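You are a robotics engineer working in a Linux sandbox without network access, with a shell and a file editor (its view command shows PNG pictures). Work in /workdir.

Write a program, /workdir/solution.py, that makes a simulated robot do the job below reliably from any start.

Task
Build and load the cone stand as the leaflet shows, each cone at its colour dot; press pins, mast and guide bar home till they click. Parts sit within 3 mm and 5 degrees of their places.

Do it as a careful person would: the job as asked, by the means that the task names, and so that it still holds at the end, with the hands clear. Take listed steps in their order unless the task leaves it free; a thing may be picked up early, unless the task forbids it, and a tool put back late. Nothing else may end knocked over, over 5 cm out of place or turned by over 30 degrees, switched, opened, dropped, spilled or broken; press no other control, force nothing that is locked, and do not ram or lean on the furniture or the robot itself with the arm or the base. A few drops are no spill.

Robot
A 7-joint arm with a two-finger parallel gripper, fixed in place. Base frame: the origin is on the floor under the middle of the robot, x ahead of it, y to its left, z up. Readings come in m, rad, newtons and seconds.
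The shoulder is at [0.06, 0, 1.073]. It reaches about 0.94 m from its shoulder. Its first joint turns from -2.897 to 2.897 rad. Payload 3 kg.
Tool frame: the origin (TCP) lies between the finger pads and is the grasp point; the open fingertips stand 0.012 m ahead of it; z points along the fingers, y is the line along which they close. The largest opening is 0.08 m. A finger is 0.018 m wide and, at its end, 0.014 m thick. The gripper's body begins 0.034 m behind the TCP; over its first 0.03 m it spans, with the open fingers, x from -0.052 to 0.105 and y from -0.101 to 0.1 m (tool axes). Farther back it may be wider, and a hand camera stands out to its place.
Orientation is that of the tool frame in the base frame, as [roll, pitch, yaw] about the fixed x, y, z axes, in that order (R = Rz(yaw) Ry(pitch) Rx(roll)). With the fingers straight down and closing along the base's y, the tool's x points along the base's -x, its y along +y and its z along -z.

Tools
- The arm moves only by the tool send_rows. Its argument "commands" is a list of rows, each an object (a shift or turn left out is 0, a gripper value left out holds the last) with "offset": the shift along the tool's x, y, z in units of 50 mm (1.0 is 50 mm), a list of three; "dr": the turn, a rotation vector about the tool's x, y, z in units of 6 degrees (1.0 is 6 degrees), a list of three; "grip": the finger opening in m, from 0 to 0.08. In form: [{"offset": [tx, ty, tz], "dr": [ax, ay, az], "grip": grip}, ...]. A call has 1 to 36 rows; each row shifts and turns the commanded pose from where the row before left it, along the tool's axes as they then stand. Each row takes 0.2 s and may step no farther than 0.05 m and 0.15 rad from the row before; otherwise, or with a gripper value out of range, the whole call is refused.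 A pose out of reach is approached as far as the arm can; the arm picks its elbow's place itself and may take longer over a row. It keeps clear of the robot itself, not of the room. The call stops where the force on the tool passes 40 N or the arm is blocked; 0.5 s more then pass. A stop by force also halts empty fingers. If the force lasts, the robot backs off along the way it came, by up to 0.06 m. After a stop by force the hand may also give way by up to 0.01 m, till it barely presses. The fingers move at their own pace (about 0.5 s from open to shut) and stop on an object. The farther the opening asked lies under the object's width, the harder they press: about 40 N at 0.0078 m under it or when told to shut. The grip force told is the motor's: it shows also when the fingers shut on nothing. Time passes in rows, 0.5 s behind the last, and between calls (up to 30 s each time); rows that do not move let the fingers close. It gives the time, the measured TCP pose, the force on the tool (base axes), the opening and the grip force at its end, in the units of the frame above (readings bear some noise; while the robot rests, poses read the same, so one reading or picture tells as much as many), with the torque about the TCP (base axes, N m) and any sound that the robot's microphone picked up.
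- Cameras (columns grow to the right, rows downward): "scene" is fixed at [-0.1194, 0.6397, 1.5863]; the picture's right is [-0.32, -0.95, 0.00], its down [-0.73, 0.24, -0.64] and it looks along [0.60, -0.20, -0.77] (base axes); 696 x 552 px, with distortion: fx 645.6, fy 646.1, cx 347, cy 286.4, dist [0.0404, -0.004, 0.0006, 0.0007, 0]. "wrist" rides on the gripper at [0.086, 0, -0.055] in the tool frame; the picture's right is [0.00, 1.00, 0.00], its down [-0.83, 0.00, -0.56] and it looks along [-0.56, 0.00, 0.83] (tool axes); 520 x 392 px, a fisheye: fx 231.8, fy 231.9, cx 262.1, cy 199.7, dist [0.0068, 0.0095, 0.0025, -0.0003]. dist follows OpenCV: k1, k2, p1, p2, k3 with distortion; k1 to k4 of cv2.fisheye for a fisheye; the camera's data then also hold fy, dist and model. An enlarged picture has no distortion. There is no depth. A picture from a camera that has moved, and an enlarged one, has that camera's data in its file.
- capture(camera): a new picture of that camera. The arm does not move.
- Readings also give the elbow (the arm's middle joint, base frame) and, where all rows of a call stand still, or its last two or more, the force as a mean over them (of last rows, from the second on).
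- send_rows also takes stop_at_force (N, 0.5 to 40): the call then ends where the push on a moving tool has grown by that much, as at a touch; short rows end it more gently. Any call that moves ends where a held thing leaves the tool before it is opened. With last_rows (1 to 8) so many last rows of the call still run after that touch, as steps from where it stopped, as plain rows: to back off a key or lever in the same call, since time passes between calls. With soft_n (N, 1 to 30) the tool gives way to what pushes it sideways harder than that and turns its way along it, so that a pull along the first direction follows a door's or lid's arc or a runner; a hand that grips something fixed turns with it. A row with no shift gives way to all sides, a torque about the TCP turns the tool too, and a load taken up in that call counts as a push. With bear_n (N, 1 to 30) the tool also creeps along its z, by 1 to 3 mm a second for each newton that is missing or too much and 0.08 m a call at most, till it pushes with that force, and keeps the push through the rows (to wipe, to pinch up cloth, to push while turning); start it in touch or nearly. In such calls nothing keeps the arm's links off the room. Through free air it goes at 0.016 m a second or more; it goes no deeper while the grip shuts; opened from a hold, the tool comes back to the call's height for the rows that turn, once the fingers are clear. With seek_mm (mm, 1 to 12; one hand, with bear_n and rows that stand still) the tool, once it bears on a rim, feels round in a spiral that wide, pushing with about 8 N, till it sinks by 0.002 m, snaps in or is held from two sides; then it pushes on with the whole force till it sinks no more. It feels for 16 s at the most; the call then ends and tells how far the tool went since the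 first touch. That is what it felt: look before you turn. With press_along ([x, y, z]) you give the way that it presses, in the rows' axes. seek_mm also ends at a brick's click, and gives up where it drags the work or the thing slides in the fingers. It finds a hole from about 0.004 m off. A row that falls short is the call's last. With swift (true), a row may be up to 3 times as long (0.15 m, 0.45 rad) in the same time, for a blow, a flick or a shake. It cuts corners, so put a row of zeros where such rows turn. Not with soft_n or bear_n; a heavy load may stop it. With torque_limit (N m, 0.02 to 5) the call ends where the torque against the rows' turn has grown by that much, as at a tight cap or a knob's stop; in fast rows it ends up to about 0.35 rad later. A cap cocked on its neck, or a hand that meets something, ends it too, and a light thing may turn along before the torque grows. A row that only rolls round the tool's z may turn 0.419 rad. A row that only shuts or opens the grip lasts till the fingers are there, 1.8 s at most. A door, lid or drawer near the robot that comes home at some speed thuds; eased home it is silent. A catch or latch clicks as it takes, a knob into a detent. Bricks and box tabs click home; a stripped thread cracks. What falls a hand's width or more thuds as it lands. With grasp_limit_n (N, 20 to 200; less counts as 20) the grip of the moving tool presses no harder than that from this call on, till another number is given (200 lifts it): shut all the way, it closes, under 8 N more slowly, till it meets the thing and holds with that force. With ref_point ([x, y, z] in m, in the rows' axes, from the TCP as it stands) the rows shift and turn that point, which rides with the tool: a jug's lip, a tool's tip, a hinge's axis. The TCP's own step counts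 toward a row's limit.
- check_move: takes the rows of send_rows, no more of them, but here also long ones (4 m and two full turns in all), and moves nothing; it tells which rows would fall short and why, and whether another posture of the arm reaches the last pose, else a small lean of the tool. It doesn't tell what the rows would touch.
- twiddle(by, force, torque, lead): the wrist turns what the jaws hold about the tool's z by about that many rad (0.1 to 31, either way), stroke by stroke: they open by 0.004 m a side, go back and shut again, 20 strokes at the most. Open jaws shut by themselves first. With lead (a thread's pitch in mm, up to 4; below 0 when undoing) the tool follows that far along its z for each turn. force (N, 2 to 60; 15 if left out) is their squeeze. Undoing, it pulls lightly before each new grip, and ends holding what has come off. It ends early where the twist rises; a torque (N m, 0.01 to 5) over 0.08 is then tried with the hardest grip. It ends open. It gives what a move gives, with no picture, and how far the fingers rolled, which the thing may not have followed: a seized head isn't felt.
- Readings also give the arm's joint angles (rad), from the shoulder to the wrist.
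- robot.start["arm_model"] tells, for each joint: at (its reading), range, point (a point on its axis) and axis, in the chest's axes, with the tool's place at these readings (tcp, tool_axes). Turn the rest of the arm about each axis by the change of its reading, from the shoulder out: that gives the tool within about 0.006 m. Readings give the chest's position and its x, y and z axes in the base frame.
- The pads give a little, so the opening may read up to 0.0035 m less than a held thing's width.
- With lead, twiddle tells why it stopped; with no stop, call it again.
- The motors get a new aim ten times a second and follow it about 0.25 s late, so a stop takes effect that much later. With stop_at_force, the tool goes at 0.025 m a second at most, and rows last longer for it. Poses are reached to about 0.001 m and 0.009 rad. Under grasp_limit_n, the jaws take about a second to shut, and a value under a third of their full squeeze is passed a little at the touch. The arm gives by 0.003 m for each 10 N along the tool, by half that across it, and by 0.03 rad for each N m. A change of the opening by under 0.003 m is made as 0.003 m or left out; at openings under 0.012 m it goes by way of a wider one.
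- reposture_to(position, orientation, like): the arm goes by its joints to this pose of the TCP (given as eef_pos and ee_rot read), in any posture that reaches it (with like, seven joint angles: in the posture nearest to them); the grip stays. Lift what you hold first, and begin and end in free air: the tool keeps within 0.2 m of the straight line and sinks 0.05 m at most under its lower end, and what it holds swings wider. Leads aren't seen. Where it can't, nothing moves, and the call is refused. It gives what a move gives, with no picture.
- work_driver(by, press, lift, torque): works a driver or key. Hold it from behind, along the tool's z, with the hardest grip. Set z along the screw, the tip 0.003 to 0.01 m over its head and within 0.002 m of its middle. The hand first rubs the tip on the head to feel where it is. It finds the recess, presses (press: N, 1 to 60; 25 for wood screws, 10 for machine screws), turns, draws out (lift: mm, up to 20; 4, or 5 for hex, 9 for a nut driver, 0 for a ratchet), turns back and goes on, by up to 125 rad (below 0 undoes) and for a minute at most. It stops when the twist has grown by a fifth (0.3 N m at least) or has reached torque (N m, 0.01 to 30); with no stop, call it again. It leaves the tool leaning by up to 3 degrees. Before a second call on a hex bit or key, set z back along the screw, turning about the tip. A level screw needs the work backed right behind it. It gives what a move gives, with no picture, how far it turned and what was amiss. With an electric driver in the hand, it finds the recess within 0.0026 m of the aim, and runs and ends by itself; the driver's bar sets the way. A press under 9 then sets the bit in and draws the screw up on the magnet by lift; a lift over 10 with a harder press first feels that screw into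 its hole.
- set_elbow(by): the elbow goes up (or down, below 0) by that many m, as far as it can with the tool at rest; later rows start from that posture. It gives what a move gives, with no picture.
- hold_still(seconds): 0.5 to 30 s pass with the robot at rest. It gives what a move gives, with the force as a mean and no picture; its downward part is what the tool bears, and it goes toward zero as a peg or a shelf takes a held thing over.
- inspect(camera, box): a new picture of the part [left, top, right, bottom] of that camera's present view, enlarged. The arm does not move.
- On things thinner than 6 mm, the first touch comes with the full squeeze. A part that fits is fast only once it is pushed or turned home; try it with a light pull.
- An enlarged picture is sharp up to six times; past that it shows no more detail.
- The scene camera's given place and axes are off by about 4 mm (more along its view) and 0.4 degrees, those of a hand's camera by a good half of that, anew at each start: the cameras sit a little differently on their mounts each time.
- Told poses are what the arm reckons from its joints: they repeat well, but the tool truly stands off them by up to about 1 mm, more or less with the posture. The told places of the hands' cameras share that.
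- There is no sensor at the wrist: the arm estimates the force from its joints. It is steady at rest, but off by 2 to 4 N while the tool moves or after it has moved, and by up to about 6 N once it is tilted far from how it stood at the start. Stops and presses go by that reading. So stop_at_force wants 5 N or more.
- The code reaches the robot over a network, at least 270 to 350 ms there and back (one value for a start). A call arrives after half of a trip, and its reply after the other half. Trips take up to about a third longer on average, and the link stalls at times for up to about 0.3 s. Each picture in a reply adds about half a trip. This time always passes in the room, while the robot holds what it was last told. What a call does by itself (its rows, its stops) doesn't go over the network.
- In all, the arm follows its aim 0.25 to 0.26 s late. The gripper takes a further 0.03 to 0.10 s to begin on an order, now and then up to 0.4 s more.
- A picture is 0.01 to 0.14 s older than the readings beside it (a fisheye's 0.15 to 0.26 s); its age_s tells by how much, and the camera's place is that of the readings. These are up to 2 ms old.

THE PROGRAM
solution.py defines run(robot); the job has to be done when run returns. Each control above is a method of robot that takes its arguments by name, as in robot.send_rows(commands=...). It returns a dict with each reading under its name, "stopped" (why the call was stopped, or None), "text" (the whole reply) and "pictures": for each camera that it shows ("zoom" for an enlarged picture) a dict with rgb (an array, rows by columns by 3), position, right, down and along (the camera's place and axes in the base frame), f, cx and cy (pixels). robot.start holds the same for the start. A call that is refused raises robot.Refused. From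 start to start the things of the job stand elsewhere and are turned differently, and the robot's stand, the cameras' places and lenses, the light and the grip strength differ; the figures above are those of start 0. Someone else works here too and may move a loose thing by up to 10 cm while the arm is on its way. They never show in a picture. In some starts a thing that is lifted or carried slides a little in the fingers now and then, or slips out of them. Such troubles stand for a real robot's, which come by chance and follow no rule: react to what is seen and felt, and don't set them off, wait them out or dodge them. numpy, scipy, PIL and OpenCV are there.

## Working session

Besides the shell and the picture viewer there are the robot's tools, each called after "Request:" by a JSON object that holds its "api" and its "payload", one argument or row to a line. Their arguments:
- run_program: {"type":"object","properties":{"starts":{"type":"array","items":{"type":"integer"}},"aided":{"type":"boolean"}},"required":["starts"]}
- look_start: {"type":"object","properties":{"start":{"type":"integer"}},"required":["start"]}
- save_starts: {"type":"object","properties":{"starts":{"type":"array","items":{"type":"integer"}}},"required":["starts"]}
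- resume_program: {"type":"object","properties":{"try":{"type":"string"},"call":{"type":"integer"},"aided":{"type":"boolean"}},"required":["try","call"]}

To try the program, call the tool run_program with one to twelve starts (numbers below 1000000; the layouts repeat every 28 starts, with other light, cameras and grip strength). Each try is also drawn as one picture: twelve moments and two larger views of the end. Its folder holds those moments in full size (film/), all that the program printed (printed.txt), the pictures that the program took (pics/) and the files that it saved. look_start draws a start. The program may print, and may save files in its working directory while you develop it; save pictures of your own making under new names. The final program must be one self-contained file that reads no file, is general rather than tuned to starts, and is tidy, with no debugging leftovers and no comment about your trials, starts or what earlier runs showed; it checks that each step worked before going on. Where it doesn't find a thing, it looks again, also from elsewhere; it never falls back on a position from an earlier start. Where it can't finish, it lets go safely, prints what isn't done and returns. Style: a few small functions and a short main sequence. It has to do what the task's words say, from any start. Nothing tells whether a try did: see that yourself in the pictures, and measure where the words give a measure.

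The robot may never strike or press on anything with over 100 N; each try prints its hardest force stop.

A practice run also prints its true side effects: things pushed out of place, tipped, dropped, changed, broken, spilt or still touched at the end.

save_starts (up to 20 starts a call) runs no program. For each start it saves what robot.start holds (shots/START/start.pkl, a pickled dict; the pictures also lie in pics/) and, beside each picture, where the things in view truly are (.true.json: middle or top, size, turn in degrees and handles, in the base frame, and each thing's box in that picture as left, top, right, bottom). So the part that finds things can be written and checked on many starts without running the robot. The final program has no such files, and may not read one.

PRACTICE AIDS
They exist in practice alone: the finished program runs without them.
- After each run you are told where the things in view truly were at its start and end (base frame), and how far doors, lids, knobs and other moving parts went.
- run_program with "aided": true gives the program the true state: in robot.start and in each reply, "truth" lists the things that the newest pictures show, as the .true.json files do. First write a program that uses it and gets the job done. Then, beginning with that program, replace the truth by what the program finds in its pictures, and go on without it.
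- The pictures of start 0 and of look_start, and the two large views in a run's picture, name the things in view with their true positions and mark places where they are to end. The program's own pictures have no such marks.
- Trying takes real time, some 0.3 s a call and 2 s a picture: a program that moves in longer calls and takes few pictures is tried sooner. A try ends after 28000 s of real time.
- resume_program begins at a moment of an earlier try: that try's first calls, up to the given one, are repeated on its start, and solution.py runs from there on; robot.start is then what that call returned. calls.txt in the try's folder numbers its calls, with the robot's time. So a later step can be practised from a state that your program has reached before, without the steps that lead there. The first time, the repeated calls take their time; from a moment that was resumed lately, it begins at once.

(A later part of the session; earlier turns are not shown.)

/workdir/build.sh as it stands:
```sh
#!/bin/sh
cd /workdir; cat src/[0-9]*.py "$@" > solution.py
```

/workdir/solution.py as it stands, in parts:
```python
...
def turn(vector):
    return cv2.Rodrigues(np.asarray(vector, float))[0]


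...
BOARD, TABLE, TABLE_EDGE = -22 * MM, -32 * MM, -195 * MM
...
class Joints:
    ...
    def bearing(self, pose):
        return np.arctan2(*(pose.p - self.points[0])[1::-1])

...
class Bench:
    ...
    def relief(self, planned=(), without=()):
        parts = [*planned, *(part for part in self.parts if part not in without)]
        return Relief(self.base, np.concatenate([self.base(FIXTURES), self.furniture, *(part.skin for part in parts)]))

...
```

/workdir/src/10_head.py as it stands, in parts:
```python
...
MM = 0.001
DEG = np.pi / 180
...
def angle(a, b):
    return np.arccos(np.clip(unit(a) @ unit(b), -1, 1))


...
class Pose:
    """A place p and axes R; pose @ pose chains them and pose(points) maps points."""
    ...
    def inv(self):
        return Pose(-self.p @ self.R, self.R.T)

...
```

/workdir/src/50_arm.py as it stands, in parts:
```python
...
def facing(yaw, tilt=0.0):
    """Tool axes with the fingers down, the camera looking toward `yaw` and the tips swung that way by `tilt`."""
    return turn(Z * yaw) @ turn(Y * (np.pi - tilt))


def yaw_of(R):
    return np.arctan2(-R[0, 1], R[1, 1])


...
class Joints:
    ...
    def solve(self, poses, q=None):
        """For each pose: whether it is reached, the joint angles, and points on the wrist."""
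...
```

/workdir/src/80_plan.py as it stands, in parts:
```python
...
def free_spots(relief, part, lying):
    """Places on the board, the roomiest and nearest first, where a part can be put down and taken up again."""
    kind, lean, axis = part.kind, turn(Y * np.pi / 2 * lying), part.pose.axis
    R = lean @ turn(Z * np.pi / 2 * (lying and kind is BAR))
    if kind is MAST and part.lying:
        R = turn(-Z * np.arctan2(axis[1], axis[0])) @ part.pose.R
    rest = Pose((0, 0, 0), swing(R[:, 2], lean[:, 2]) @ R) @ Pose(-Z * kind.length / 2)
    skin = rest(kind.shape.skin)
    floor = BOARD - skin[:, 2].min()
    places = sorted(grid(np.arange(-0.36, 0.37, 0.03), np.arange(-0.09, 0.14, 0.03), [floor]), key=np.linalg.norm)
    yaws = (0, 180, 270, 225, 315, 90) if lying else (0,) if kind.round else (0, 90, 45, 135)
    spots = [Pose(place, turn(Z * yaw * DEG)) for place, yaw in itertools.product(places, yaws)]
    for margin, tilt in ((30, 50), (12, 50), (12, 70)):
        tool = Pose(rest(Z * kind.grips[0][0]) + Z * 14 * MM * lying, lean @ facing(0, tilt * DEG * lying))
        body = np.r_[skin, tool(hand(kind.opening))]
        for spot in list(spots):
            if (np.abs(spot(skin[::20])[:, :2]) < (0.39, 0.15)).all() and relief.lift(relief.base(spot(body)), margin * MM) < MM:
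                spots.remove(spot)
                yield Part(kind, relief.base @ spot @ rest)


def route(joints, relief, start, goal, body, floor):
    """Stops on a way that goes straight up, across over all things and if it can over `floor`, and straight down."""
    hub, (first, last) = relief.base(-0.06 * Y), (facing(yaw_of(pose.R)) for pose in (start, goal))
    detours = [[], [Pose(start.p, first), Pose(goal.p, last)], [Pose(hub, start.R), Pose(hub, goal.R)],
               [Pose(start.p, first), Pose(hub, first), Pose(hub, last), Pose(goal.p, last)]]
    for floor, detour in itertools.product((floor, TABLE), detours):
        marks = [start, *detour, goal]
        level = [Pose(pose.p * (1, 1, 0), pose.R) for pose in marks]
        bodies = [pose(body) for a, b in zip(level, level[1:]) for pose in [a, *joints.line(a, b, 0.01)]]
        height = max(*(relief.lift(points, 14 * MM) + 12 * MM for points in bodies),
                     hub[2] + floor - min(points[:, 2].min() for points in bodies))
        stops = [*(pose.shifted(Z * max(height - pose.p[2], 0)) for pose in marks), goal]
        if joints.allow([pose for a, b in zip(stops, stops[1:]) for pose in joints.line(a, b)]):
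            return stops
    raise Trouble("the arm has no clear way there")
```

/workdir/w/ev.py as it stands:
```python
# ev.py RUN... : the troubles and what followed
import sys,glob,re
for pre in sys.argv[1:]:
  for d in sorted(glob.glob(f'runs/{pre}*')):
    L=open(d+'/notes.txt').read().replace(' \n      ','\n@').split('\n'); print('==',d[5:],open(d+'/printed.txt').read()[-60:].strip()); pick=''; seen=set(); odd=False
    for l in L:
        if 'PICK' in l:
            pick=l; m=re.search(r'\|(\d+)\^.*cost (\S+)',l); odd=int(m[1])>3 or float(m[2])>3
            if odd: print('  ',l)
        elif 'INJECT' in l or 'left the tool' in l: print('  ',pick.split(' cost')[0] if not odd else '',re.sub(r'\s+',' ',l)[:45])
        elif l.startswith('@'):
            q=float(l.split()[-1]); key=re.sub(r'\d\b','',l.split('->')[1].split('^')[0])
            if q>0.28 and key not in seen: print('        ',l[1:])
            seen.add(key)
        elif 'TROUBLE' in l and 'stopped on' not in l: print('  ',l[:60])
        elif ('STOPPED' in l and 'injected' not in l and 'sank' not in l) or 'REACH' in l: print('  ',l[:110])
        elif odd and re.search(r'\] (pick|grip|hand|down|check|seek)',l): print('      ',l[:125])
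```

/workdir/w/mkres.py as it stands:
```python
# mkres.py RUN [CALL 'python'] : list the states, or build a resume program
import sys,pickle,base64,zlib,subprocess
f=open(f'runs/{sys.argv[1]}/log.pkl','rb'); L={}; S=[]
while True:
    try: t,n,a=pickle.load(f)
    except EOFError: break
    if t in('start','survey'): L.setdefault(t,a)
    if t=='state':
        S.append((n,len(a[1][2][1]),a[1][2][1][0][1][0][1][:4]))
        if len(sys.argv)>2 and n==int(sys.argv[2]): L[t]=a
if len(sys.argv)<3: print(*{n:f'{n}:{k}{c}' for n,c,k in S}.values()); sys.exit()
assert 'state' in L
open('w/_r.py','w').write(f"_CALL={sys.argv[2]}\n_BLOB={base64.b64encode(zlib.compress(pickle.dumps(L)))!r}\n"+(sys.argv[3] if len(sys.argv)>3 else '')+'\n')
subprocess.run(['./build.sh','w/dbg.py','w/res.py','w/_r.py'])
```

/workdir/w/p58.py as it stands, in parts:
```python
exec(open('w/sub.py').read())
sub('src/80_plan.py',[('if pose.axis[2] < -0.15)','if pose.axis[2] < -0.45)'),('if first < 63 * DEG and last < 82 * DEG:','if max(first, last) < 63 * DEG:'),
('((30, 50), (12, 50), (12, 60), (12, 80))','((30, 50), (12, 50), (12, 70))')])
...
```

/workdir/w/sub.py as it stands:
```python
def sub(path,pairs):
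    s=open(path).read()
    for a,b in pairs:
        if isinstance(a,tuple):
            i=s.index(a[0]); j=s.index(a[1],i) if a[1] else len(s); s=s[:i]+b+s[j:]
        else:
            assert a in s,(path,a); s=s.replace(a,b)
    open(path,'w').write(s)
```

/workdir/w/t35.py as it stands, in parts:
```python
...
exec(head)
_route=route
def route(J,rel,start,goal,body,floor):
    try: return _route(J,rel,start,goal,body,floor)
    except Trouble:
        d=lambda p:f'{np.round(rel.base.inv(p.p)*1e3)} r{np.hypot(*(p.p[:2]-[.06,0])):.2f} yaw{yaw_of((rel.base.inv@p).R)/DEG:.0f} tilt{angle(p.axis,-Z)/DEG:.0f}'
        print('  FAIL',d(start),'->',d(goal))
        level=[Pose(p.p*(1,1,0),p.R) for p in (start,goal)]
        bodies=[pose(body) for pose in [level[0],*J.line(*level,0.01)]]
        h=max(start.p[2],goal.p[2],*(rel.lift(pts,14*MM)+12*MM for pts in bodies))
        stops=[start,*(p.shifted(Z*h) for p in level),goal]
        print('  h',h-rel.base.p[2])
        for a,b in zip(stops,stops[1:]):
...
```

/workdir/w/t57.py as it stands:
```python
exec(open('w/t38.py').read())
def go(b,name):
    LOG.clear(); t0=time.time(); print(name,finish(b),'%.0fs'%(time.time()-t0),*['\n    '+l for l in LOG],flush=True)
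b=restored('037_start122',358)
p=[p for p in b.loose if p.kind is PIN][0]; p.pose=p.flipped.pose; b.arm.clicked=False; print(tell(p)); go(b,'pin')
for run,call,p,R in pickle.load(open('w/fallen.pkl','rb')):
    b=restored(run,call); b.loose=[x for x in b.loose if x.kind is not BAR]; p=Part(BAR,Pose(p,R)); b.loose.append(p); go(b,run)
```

```bash
cd /workdir && cat > w/p59.py <<'EOF'
exec(open('w/sub.py').read())
sub('src/80_plan.py',[('''((30, 50), (12, 50), (12, 70)):
        tool = Pose(rest(Z * kind.grips[0][0]) + Z * 14 * MM * lying, lean @ facing(0, tilt * DEG * lying))''',
'''((30, 50), (12, 50), (12, 70), (12, 120)):
        height = kind.grips[0 if tilt < 90 else -1][0]
        tool = Pose(rest(Z * height) + Z * 14 * MM * lying, lean @ facing(0, tilt * DEG * lying))''')])
EOF
python3 w/p59.py; python3 w/t57.py 2>&1 | head -8 > w/o1.txt & (python3 w/t34.py bar 1 10; python3 w/t34.py pin 2 10) > w/o2.txt 2>&1; wait; cat w/o1.txt; cut -c1-130 w/o2.txt
```

```text
pin(117,2,28|177^-91)
pin ok 27s 
    pin(117,2,28|177^-91)->pin(300,-60,-18|90^-135) c7.8 yaw165 tilt59 up0 | yaw45 tilt30 up13 
    pin(300,-60,-18|90^-135)->pin(330,-30,-18|90^-0) c4.3 yaw45 tilt0 up10 | yaw-180 tilt0 up0 
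    pin(330,-30,-18|90^-0)->pin(117,-0,27|0^179) c5.4 yaw0 tilt50 up13 | yaw-180 tilt40 up0 
    pin(117,-0,27|0^179)->pin(117,-0,27|0^179) c1.6 yaw90 tilt0 up0 | yaw90 tilt0 up0 
    guid(-28,135,-1|0^0)->guid(240,-90,-1|0^-0) c0.7 yaw-180 tilt0 up0 | yaw0 tilt0 up0 
    red(-320,115,33|0^180)->red(117,-0,63|0^179) c2.7 yaw115 tilt30 up0 | yaw150 tilt30 up0
0 29 fitted 0 guid(249,-105,-15|97^-179) ok 1s guid
1 41 fitted 0 guid(210,-113,-15|97^76) ok 8s guid ; guid
2 36 fitted 0 guid(68,-70,-15|97^-180) ok 15s push [140.  -0.   0.] yaw90 tilt10 ; guid ; guid
3 30 fitted 0 guid(187,-99,-15|97^-178) ok 10s guid ; guid
4 37 fitted 0 guid(176,-101,-15|97^-179) ok 8s guid ; guid
5 31 fitted 0 guid(169,-132,-15|97^-156) ok 9s guid ; guid
6 33 fitted 0 guid(199,-129,-15|97^-180) ok 5s guid ; guid
7 28 fitted 0 guid(186,-19,-15|97^82) FAIL guide bar the arm has no clear way  10s guid
8 31 fitted 0 guid(227,-62,-15|97^-123) ok 0s guid
9 37 fitted 0 guid(165,-75,-15|97^8) ok 4s guid ; guid
bar 9 of 10
0 30 fitted 2 pin(-25,-75,-18|90^179) ok 4s push [-120.    0.    0.] yaw90 tilt0 ; pin( ; pin(
1 28 fitted 1 pin(-78,-18,4|90^-1) ok 2s pin( ; pin(
2 40 fitted 3 pin(130,27,4|90^-51) ok 1s pin( ; pin(
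3 40 fitted 1 pin(35,-19,4|90^-1) ok 1s pin( ; pin(
4 37 fitted 2 pin(-51,-74,-18|90^180) ok 40s teal ; push [-100.   -0.    0.] yaw90 tilt0 ; pin( ; pin(
5 30 fitted 2 pin(9,-126,-18|90^-175) ok 8s push [80.  0.  0.] yaw0 tilt0 ; pin( ; pin( ; pin(
6 29 fitted 3 pin(77,-28,4|90^-138) ok 5s pin( ; pin( ; pin(
7 31 fitted 3 pin(-4,-65,-18|90^179) ok 8s push [-140.    0.   -0.] yaw90 tilt0 ; pin( ; pin( ; pin(
8 37 fitted 3 pin(99,-0,4|90^-117) ok 6s pin( ; pin( ; pin(
9 41 fitted 0 pin(-145,31,4|90^179) ok 7s pin( ; pin( ; pin(
pin 10 of 10
```

```bash
cd /workdir && cat > w/t71.py <<'EOF'
src=open('w/t34.py').read(); import sys; sys.argv=['x','bar','1','10','7']
src=src.replace("res=[]","""
_route=route
def route(J,*a):
    try: return _route(J,*a)
    except Trouble:
        np.set_printoptions(precision=2)
        for g in a[1:3]: print((BASE[0].inv@g).p,yaw_of((BASE[0].inv@g).R)/DEG,angle(g.axis,-Z)/DEG,J.solve([g])[:2])
        def allow(path):
            ok,q,_=J.solve(path); print(''.join('.' if o else 'X' for o in ok),'z%.2f'%max(x.p[2] for x in path),q[~ok][:1]); return False
        J.allow=allow; _route(J,*a)
res=[]""")
exec(src)
EOF
python3 w/t71.py; python3 w/mkres.py 037_start122; python3 w/mkres.py 037_start118;  python3 w/mkres.py 037_start119; python3 w/mkres.py 037_start113
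```

```text
[-0.34  0.   -0.  ] 180.0 19.999999999999993 (array([ True]), array([[ 1.43,  1.27, -0.08,  0.8 , -0.22,  1.29, -0.87]]))
[ 0.2  -0.02 -0.  ] -45.000000000000014 20.000000000000032 (array([ True]), array([[0.31, 0.74, 0.22, 1.92, 0.45, 0.38, 1.63]]))
X..................................... z0.99 [[ 1.42  0.99 -0.06  0.75 -0.22  1.65 -0.9 ]]
.................................XXX.......... z0.99 [[ 0.71  0.36 -0.17  1.8   0.07  0.98  1.98]]
........................XXXXXXXXX.................................................... z0.99 [[ 0.82  0.08  0.05  2.3   0.2   0.43 -3.55]]
..............................XXXXX.............................................XXX.......... z0.99 [[ 0.72  0.2   0.15  2.04 -0.04  0.9  -3.55]]
X..................................... z0.99 [[ 1.42  0.99 -0.06  0.75 -0.22  1.65 -0.9 ]]
.................................XXX.......... z0.99 [[ 0.71  0.36 -0.17  1.8   0.07  0.98  1.98]]
........................XXXXXXXXX.................................................... z0.99 [[ 0.82  0.08  0.05  2.3   0.2   0.43 -3.55]]
..............................XXXXX.............................................XXX.......... z0.99 [[ 0.72  0.2   0.15  2.04 -0.04  0.9  -3.55]]
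7 28 fitted 0 guid(186,-19,-15|97^82) FAIL guide bar the arm has no clear way  10s guid(186,-19,-15|97^82)->guid(-360,0,-14|90^-90) c8.9 yaw-8 tilt43 up12 | yaw-0 tilt50 up8
bar 0 of 1
18:pin18 39:pin17 56:pin16 106:pin16 176:pin16 198:pin16 214:pin16 233:pin15 309:pin15 314:pin15 336:pin15 358:pin15 383:pin15 405:pin15 430:pin15 452:pin15 476:pin15 501:pin15 523:pin15 547:pin15 570:pin15 595:pin15 639:pin15 662:pin15 684:pin15 709:pin15 734:pin15 756:pin15 781:pin15 804:pin15 826:pin15 851:pin15
18:pin18 36:pin17 55:pin16 71:pin15 119:pin15 124:pin15 158:pin15 163:pin15 197:pin15 202:pin15 220:pin15 238:pin15 254:felt14 271:felt13 285:felt12 298:felt11 312:hold10 326:hold9 341:hold8 353:hold7 402:hold7 417:purp6 474:purp6 481:purp6 540:purp6 592:purp6 604:purp5 609:purp5 663:purp5 675:purp4 729:purp4 743:purp3 758:purp3 775:mast2 818:mast2 839:guid1 885:guid1 925:guid1 959:guid1 993:guid1
18:pin18 38:pin17 55:pin16 72:pin15 88:felt14 102:felt13 119:felt12 133:felt11 154:hold10 169:hold9 182:hold8 197:hold7 210:purp6 267:purp6 326:purp6 391:purp6 398:purp6 410:purp5 464:purp5 476:yell4 491:yell3 504:mast2 526:guid1 564:guid1 617:guid1 663:guid1 709:guid1 749:guid1
18:pin18 34:pin17 49:pin16 69:pin15 88:felt14 105:felt13 122:felt12 139:felt11 154:hold10 169:hold9 184:hold8 199:hold7 212:purp6 261:purp6 313:purp6 325:purp5 337:yell4 349:red 3 401:red 3 459:red 3 473:mast2 503:guid1 535:guid1 567:guid1 587:guid1 613:guid1
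```

```bash
cd /workdir && cat > w/p60.py <<'EOF'
exec(open('w/sub.py').read())
sub('src/80_plan.py',[(('    hub, (first, last) =','        level = [Pose'),'''    hub = Pose(relief.base(-0.06 * Y))
    for floor, by_hub, first, last in itertools.product((floor, TABLE), (0, 1), (0, 1), (0, 1)):
        out, home = ([end, Pose(end.p, facing(yaw_of(end.R)))][:1 + straighten] for end, straighten in ((start, first), (goal, last)))
        detour = [Pose(hub.p, turn(Z * (joints.bearing(hub) - joints.bearing(end))) @ end.R) for end in (out[-1], home[-1])]
        marks = out + detour * by_hub + home[::-1]
'''),('hub[2] + floor','hub.p[2] + floor')])
EOF
python3 w/p60.py; python3 w/t34.py bar 1 10 7 | cut -c1-250; python3 w/mkres.py 037_start122 358; grep -c . solution.py
```

```text
7 28 fitted 0 guid(186,-19,-15|97^82) ok 10s guid(186,-19,-15|97^82)->guid(-360,0,-14|90^-90) c8.9 yaw-8 tilt43 up12 | yaw-0 tilt50 up8 ; guid(-360,0,-14|90^-90)->guid(210,-30,-14|90^45) c6.7 yaw180 tilt20 up10 | yaw-45 tilt20 up0 ; guid(210,-30,-14|
bar 1 of 1
1426
```

Request:
{"api": "resume_program", "payload": {
  "try": "037_start122",
  "call": 358,
  "aided": true
}}

```text
start 122: the program ran to its end; ended at 1973 s after 569 calls; force stops 2, the hardest at 43 N; side effects: none; picture: runs/038_start122/film.png
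truly, at the start (base frame, m): felt pad middle [0.703, 0.449, 0.76], turned -45.0 degrees; cone holder middle [0.413, 0.413, 0.769], turned -114.0 degrees; overlock cone middle [0.2, 0.791, 0.804], turned 71.0 degrees; felt pad middle [0.769, 0.384, 0.76], turned -45.0 degrees; cone holder middle [0.521, 0.33, 0.769], turned -54.0 degrees; overlock cone middle [0.332, 0.743, 0.804], turned -45.0 degrees; felt pad middle [0.64, 0.385, 0.76], turned -45.0 degrees; cone holder middle [0.595, 0.313, 0.769], turned -60.0 degrees; overlock cone middle [0.159, 0.631, 0.804], turned 32.0 degrees; felt pad middle [0.705, 0.32, 0.76], turned -45.0 degrees; cone holder middle [0.616, 0.203, 0.769], turned -93.0 degrees; overlock cone middle [0.301, 0.832, 0.804], turned -16.0 degrees; spool pin middle [0.279, 0.548, 0.791], turned -45.0 degrees; spool pin middle [0.315, 0.513, 0.791], turned -45.0 degrees; spool pin middle [0.35, 0.477, 0.791], turned -45.0 degrees; spool pin middle [0.385, 0.442, 0.791], turned -45.0 degrees
truly, at the end (base frame, m): felt pad middle [0.529, 0.441, 0.775], turned -83.0 degrees; overlock cone middle [0.364, 0.608, 0.834], turned 73.0 degrees; felt pad middle [0.474, 0.497, 0.775], turned 108.0 degrees; cone holder middle [0.529, 0.442, 0.799], turned -47.0 degrees; overlock cone middle [0.418, 0.553, 0.834], turned -30.0 degrees; felt pad middle [0.418, 0.552, 0.775], turned 3.0 degrees; overlock cone middle [0.474, 0.498, 0.834], turned -3.0 degrees; felt pad middle [0.364, 0.607, 0.775], turned 11.0 degrees; overlock cone middle [0.437, 0.954, 0.763], turned 64.0 degrees; spool pin middle [0.529, 0.442, 0.798], turned 14.0 degrees; guide mast middle [0.654, 0.499, 0.854], turned -45.0 degrees; thread guide bar middle [0.555, 0.29, 0.767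], turned 135.0 degrees; cone stand base middle [0.458, 0.536, 0.765], turned -45.0 degrees; cone stand kit board middle [0.456, 0.534, 0.757], turned -45.0 degrees; cone stand leaflet middle [0.687, 0.763, 0.873], turned -44.0 degrees
Stopped (red cone: the arm was stopped on its way; it is not in sight and within reach). Not fitted: red cone, mast, guide bar
```

```bash
cd /workdir; head -60 runs/038_start122/notes.txt | cut -c1-150; python3 w/ev.py 038 | tail -30
```

```text
[358] PICK pin(117,2,28|3^89) cost 1.61 rise 0 90 3
[360] pick q 0.61 [-0.   0.3 -0.4] 0.7288
[363] grip 0.0076 36.7 [-0.5 -0.  -0.1]
[365] hand q 0.61 0.61 [ 1.4 -0.4  0.1] [ 0.8 -0.7  0. ] [ 0.2 -0.4 -0. ] 0.0076 36.8
[369] down 0.0 of 0.0 [0.4 0.4] [-0.4, -1.1, 6.5] False 90 1
[370] press [ 0.4  0.4 -0. ] [-3.2, -3.0, 13.5] False
[371] press [ 0.   0.5 -0. ] [-2.4, -3.2, 17.0] False
[372] press [ 0.2  0.9 -0. ] [-1.9, -2.0, 21.9] False
[373] press [0.7 0.6 0.1] [-2.5, -0.2, 25.8] False
[374] press [ 1.2  0.5 -0. ] [-3.5, -1.6, 32.3] False
[375]   STOPPED stopped in row 2: the force on the tool passed its limit at 40 N (the readings are from after the stop); the commanded pose is now the
[375] press [ 2.1  1.2 -0.2] [-2.5, 0.4, 3.2] False
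[379] check q 0.60 [ 0.3  0.4 -0.6] [ 0.  -0.3 57.3]
[379] PICK pin(117,0,27|180^94) cost 8.11 rise 0 165 60
[381] doubt q 0.46
[384] pick q 0.43 [-0.7  0.5 -1.4] 0.3851
[387] grip 0.0069 36.9 [ 0.1 -0.4 -0.2]
[389] hand q 0.62 0.62 [-0.  -0.3  0.1] [ 0.  -0.3  0. ] [-0.1 -0.2 -0. ] 0.0067 37.2
[395] check q 0.40 [ 0.8  0.8 -1.6] [-40.5 -40.5   1. ]
[395] PICK pin(301,-59,-18|90^-135) cost 4.29 rise 10 45 0
[397] doubt q 0.51
[402] pick q 0.57 [ 0.3  0.5 -0.7] 0.6433
[405] grip 0.0065 36.3 [ 0.7  0.3 -1.1]
[409] hand q 0.42 0.42 [ 0.   0.  -0.1] [ 0.   0.  -0.1] [ 1.4 -0.1 -0. ] 0.0065 37.0
[415] check q 0.40 [ 0.3  1.  -0.3] [57.3  0.3 -0.1]
[415] PICK pin(330,-29,-18|90^0) cost 5.41 rise 13 0 40
[418] doubt q 0.51
[421] pick q 0.64 [-0.8 -1.5  0.6] 0.1008
[424] TROUBLE the fingers shut on nothing
[466] found 
      pin(330,-29,-18|90^0) -> pin(291,-35,-0|117^24) 0.04 
      pin(117,-0,27|0^179) -> pin(121,2,10|21^20) 0.04 
      pin(333,-81,-18|97^1) -> pin(332,-82,-19|89^-1) 0.50 
      pin(300,-91,9|72^-175) -> pin(331,-81,-21|93^-1) 0.53
[466] PICK pin(331,-81,-18|90^-1) cost 3.83 rise 10 -1 0
[469] doubt q 0.50
[472] pick q 0.62 [-1.2 -0.1  0.8] 1.7106
[475] grip 0.0065 37.2 [ 0.1  0.4 -1.9]
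[477] hand q 0.59 0.59 [0.1 0.  0.6] [0.1 0.  0.6] [-0.8 -0.1  0. ] 0.0065 36.9
[483] check q 0.51 [ 0.7  0.1 -0.8] [57.3  0.   0.6]
[483] PICK pin(331,-30,-18|90^0) cost 5.39 rise 13 0 50
[485] doubt q 0.53
[488] pick q 0.66 [-0.6 -0.3  0.1] 0.1413
[491] grip 0.0067 36.7 [-1.3  2.5 -2.9]
[494] hand q 0.64 0.64 [-0.1 -0.2  0.1] [-0.1 -0.6  0.1] [ 0.4 -0.  -0. ] 0.0067 37.1
[498] down 2.9 of 0.0 [0.3 1.1] [-0.2, 1.7, 0.8] False 180 40
[501] check q 0.59 [0.1 0.8 2.5] [-0.8 -0.6 57.3]
[501] PICK pin(116,0,30|1^-143) cost 1.62 rise 0 105 1
[503] pick q 0.75 [ 0.7 -0.5  0.7] 1.4559
[506] grip 0.0079 36.6 [ 0.  -0.  -0.4]
[508] hand q 0.75 0.75 [ 1.   0.2 -0.5] [ 1.1  0.7 -0.5] [-0.4  0.   0. ] 0.0079 36.7
[513] down 4.0 of 0.0 [0.3 0.1] [0.4, -1.1, 1.4] False 90 1
[514] press [0.1 0.2 0. ] [-0.4, -1.7, 5.4] False
[515] press [-0.2  0.5 -0.4] [-2.1, -2.2, 11.0] False
[516]   HEARD snap
[516] press [ 0.2  0.1 -4.2] [-1.9, -1.7, 10.4] True
[520] check q 0.75 [ 0.5  0.3 -0. ] [-0.1  0.4 57.3]
[520] PICK felt(327,38,-11|0^35) cost 0.68 rise 0 65 0
[522] pick q 0.70 [-0.5 -0.1 -0. ] 0.1443
[525]   STOPPED stopped in row 4: the held thing left the tool; the commanded pose is now the measured one
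       [421] pick q 0.64 [-0.8 -1.5  0.6] 0.1008
   [424] TROUBLE the fingers shut on nothing
         pin(333,-81,-18|97^1) -> pin(332,-82,-19|89^-1) 0.50
         pin(300,-91,9|72^-175) -> pin(331,-81,-21|93^-1) 0.53
   [466] PICK pin(331,-81,-18|90^-1) cost 3.83 rise 10 -1 0
       [472] pick q 0.62 [-1.2 -0.1  0.8] 1.7106
       [475] grip 0.0065 37.2 [ 0.1  0.4 -1.9]
       [477] hand q 0.59 0.59 [0.1 0.  0.6] [0.1 0.  0.6] [-0.8 -0.1  0. ] 0.0065 36.9
       [483] check q 0.51 [ 0.7  0.1 -0.8] [57.3  0.   0.6]
   [483] PICK pin(331,-30,-18|90^0) cost 5.39 rise 13 0 50
       [488] pick q 0.66 [-0.6 -0.3  0.1] 0.1413
       [491] grip 0.0067 36.7 [-1.3  2.5 -2.9]
       [494] hand q 0.64 0.64 [-0.1 -0.2  0.1] [-0.1 -0.6  0.1] [ 0.4 -0.  -0. ] 0.0067 37.1
       [498] down 2.9 of 0.0 [0.3 1.1] [-0.2, 1.7, 0.8] False 180 40
       [501] check q 0.59 [0.1 0.8 2.5] [-0.8 -0.6 57.3]
   [520] PICK felt(327,38,-11|0^35) [525] STOPPED stopped in row 4: the held thin
   [520] PICK felt(327,38,-11|0^35) [531] STOPPED stopped in row 3: the held thin
   [542] PICK felt(236,38,-11|0^116) [547] STOPPED stopped in row 4: the held thin
   [557] PICK felt(328,128,-11|0^-30) [562] STOPPED stopped in row 4: the held thin
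   [557] PICK felt(328,128,-11|0^-30) [568] STOPPED stopped in row 4: the held thin
   [576] PICK felt(235,129,-11|0^8) [581] STOPPED stopped in row 3: the held thin
   [663] PICK teal(-279,-128,33|0^179) [669] STOPPED stopped in row 10: the held thi
         teal(-205,-95,23|0^179) -> teal(-201,-95,33|0^176) 0.70
   [755] PICK red(-320,115,33|0^180) [761] STOPPED stopped in row 5: the held thin
         red(-310,290,1|90^-160) -> red(-310,295,-5|95^17) 0.44
   [799] TROUBLE it is not in sight and within reach
   [831] TROUBLE it is not in sight and within reach
   [863] TROUBLE it is not in sight and within reach
   [895] TROUBLE it is not in sight and within reach
   [927] TROUBLE it is not in sight and within reach
```

```bash
cd /workdir && cp -r src old/src_038 && python3 w/mkres.py 037_start119 391 'def _HOOK(b):
    b.suspects=[p for p in b.loose if p.kind is BAR]; b.search()' && tail -c 200 solution.py
```

```text
SskARX3oM9iUSRwg6Sx7ZhBRYna9zlGmYtvWr1J75FjeQn9geB8k5OBOBsh9jd20zW//kX1z8RpHRWVFn7dAHeicUBJ7yU1xP+Xt7m5RgH++Uj/Bx6dbBw='
def _HOOK(b):
    b.suspects=[p for p in b.loose if p.kind is BAR]; b.search()
```

Request:
{"api": "resume_program", "payload": {
  "try": "037_start119",
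  "call": 391,
  "aided": true
}}

```text
start 119: the program ran to its end; ended at 2001 s after 591 calls; force stops 0; side effects: none; picture: runs/039_start119/film.png
truly, at the start (base frame, m): felt pad middle [0.668, 0.414, 0.76], turned -45.0 degrees; cone holder middle [0.39, 0.37, 0.769], turned -83.0 degrees; overlock cone middle [0.086, 0.691, 0.804], turned 13.0 degrees; felt pad middle [0.733, 0.349, 0.76], turned -45.0 degrees; cone holder middle [0.45, 0.314, 0.769], turned -73.0 degrees; overlock cone middle [0.299, 0.814, 0.804], turned -29.0 degrees; felt pad middle [0.605, 0.35, 0.76], turned -45.0 degrees; cone holder middle [0.562, 0.26, 0.769], turned -3.0 degrees; overlock cone middle [0.222, 0.659, 0.804], turned -22.0 degrees; felt pad middle [0.67, 0.285, 0.76], turned -45.0 degrees; cone holder middle [0.469, 0.248, 0.769], turned 58.0 degrees; overlock cone middle [0.169, 0.781, 0.804], turned -5.0 degrees; spool pin middle [0.244, 0.513, 0.791], turned -45.0 degrees; spool pin middle [0.279, 0.477, 0.791], turned -45.0 degrees; spool pin middle [0.315, 0.442, 0.791], turned -45.0 degrees; spool pin middle [0.35, 0.407, 0.791], turned -45.0 degrees
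truly, at the end (base frame, m): felt pad middle [0.494, 0.406, 0.775], turned -57.0 degrees; cone holder middle [0.328, 0.571, 0.799], turned -53.0 degrees; overlock cone middle [0.086, 0.691, 0.804], turned 13.0 degrees; felt pad middle [0.439, 0.461, 0.775], turned 30.0 degrees; cone holder middle [0.439, 0.46, 0.799], turned -74.0 degrees; overlock cone middle [0.299, 0.814, 0.804], turned -29.0 degrees; felt pad middle [0.384, 0.517, 0.775], turned -10.0 degrees; cone holder middle [0.384, 0.516, 0.799], turned 25.0 degrees; overlock cone middle [0.222, 0.659, 0.804], turned -22.0 degrees; felt pad middle [0.328, 0.571, 0.775], turned 12.0 degrees; cone holder middle [0.494, 0.405, 0.799], turned 59.0 degrees; overlock cone middle [0.169, 0.781, 0.804], turned -5.0 degrees; spool pin middle [0.493, 0.405, 0.798], turned -60.0 degrees; spool pin middle [0.328, 0.571, 0.798], turned -45.0 degrees; guide mast middle [0.619, 0.463, 0.854], turned -45.0 degrees; thread guide bar middle [0.539, 0.32, 0.756], turned 0.0 degrees
Stopped (purple cone: it does not go home). Not fitted: purple cone, yellow cone, teal cone, red cone, mast, guide bar
```

```bash
cd /workdir && python3 w/ev.py 039 | cut -c1-140 | head -70
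```

```text
== 039_start119 ple cone, yellow cone, teal cone, red cone, mast, guide bar
         guid(-31,158,-14|21^-1) -> guid(-32,160,-16|99^-0) 0.44
         guid(-34,160,-20|1^179) -> guid(-32,159,-16|99^180) 0.43
   [425] PICK guid(-32,160,-15|99^-0) cost 4.73 rise 7 -90 19
       [432] pick q 0.37 [ 1.1 -0.3  0.2] 2.9111
       [435] grip 0.019 41.9 [ 0.   0.2 -0.1]
       [441] hand q 0.21 0.22 [-1.   0.6  0.5] [-1.   0.6  0.5] [ 0.3 -0.1  0.5] 0.019 42.1
       [447] check q 0.38 [-0.9 -0.   3.8] [-56.3  -0.3 -10.9]
   [447] PICK guid(359,-0,-15|101^-90) cost 5.03 rise 10 0 11
       [457] pick q 0.37 [0.2 1.9 0.5] 0.3307
       [460] grip 0.0188 42.1 [-0.4  0.1 -2.7]
       [466] hand q 0.26 0.26 [-0.2  0.7  0.3] [-0.2  0.7  0.3] [ 0.9  0.1 -0. ] 0.0188 41.3
       [472] check q 0.34 [ 1.1 -1.7  3.7] [ 40.3 -39.3 -10.6]
   [472] PICK guid(211,-31,-15|101^46) cost 5.31 rise 8 136 21
       [479] pick q 0.45 [-0.1  0.   0.6] 0.2711
       [482] grip 0.019 42.3 [-0.9  0.1 -0.3]
       [488] hand q 0.27 0.27 [-0.9  1.   0.4] [-0.9  1.   0.4] [ 0.2 -0.8  0.4] 0.019 42.1
       [494] check q 0.37 [ 2.4 -0.8  3.1] [ 40.2 -39.6 -10.1]
   [494] PICK guid(212,-30,-15|100^45) cost 5.39 rise 9 135 20
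       [501] pick q 0.45 [-0.1  0.2  0.9] 0.4382
       [504] grip 0.019 41.6 [ 0.5 -0.1 -3.3]
       [510] hand q 0.26 0.26 [-0.2  1.  -0.3] [-0.2  1.  -0.4] [ 0.1 -0.3  0. ] 0.019 42.4
       [516] check q 0.38 [ 2.3 -0.6  2.9] [ 40.  -40.   -9.5]
   [516] PICK guid(212,-30,-15|100^45) cost 5.48 rise 11 135 20
       [523] pick q 0.44 [-0.  -0.3  0.7] 1.0086
       [526] grip 0.019 42.2 [ 0.4 -0.3 -3. ]
       [532] hand q 0.28 0.28 [-0.5  0.5  0.6] [-0.5  0.5  0.6] [0.2 0.1 0.1] 0.019 41.8
       [538] check q 0.37 [ 1.8 -1.4  4.8] [ 39.6 -39.4 -13. ]
   [538] PICK guid(211,-31,-16|103^45) cost 5.18 rise 12 135 13
       [545] pick q 0.41 [-0.  -0.1  0.9] 2.8187
       [548] grip 0.0188 42.2 [-0.9  0.4 -3.1]
       [554] hand q 0.27 0.27 [-0.3  0.7 -0.3] [-0.3  0.7 -0.3] [ 0.3  0.2 -0. ] 0.0188 42.0
       [560] check q 0.34 [ 2.  -1.2  4. ] [ 39.8 -39.6 -11.6]
   [560] PICK guid(212,-31,-15|102^45) cost 5.36 rise 8 135 22
       [567] pick q 0.47 [0.1 0.2 0.9] 1.252
       [570] grip 0.019 41.7 [-0.2 -0.3 -0. ]
       [576] hand q 0.28 0.28 [-0.2  1.1 -0.2] [-0.2  1.1 -0.2] [ 0.3 -0.6  0.5] 0.019 41.9
       [582] check q 0.37 [ 1.3 -1.   2.6] [ 40.4 -39.6  -8.8]
   [582] PICK guid(211,-31,-15|99^46) cost 5.46 rise 11 136 19
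       [589] pick q 0.44 [ 0.  -0.1  0.7] 1.6702
       [592] grip 0.019 41.8 [-0.2 -0.5 -2.7]
       [598] hand q 0.27 0.27 [-0.6  1.1 -0. ] [-0.6  1.1 -0. ] [ 0.4 -0.2  0.5] 0.019 41.7
       [604] check q 0.37 [ 1.8 -1.5  3.4] [ 40.1 -39.5 -10.9]
   [604] PICK guid(212,-31,-15|101^45) cost 5.43 rise 9 135 21
       [611] pick q 0.45 [-0.2  0.   1. ] 0.5841
       [614] grip 0.019 42.6 [ 0.   0.4 -2.5]
       [620] hand q 0.26 0.26 [-0.8  0.4 -0. ] [-0.8  0.4 -0. ] [0.  0.2 0. ] 0.019 41.7
       [626] check q 0.38 [ 1.4 -1.5  2.8] [ 39.8 -40.1  -9.7]
   [626] PICK guid(211,-31,-15|100^45) cost 5.26 rise 8 135 20
       [633] pick q 0.44 [-0.1 -0.1  0.7] 0.6327
       [636] grip 0.019 42.0 [-0.1  0.5  0.2]
       [642] hand q 0.26 0.26 [-0.3  1.  -0. ] [-0.3  1.  -0.1] [ 0.3 -0.5  0.2] 0.019 42.1
       [648] check q 0.35 [ 1.7 -1.2  3.5] [ 40.2 -39.4 -10.8]
   [648] PICK guid(212,-31,-15|101^46) cost 5.42 rise 9 136 21
       [655] pick q 0.45 [-0.4  0.2  0.8] 0.4778
       [658] grip 0.019 41.9 [ 0.  -0.8 -2.6]
       [664] hand q 0.26 0.26 [-0.2  0.7 -0.6] [-0.2  0.7 -0.6] [ 0.  -0.1 -0.2] 0.019 42.0
       [670] check q 0.36 [ 2.8 -1.9  2.9] [ 39.9 -39.9  -9.8]
   [670] PICK guid(213,-32,-15|100^45) cost 5.26 rise 7 135 20
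       [677] pick q 0.45 [-0.1  0.   0.6] 0.2291
       [680] grip 0.019 42.2 [-0.3  0.1 -0.2]
       [686] hand q 0.27 0.27 [-1.   1.   0.5] [-1.   1.   0.5] [ 0.6 -0.8  0.3] 0.019 41.4
       [692] check q 0.36 [ 2.  -1.2  3.4] [ 40.4 -39.2 -10.6]
   [692] PICK guid(212,-31,-15|101^46) cost 5.31 rise 8 136 21
       [699] pick q 0.45 [-0.2  0.   0.7] 0.3819
       [702] grip 0.019 41.6 [ 0.5  0.5 -0.5]
       [708] hand q 0.26 0.26 [-0.8  0.2  0.2] [-0.8  0.2  0.2] [ 0.1 -0.2 -0.2] 0.019 42.0
       [714] check q 0.35 [ 1.6 -1.8  3.3] [ 39.9 -39.7 -10.8]
   [714] PICK guid(211,-31,-15|101^45) cost 5.15 rise 12 135 11
       [721] pick q 0.39 [-0.2  0.4  1. ] 0.146
```

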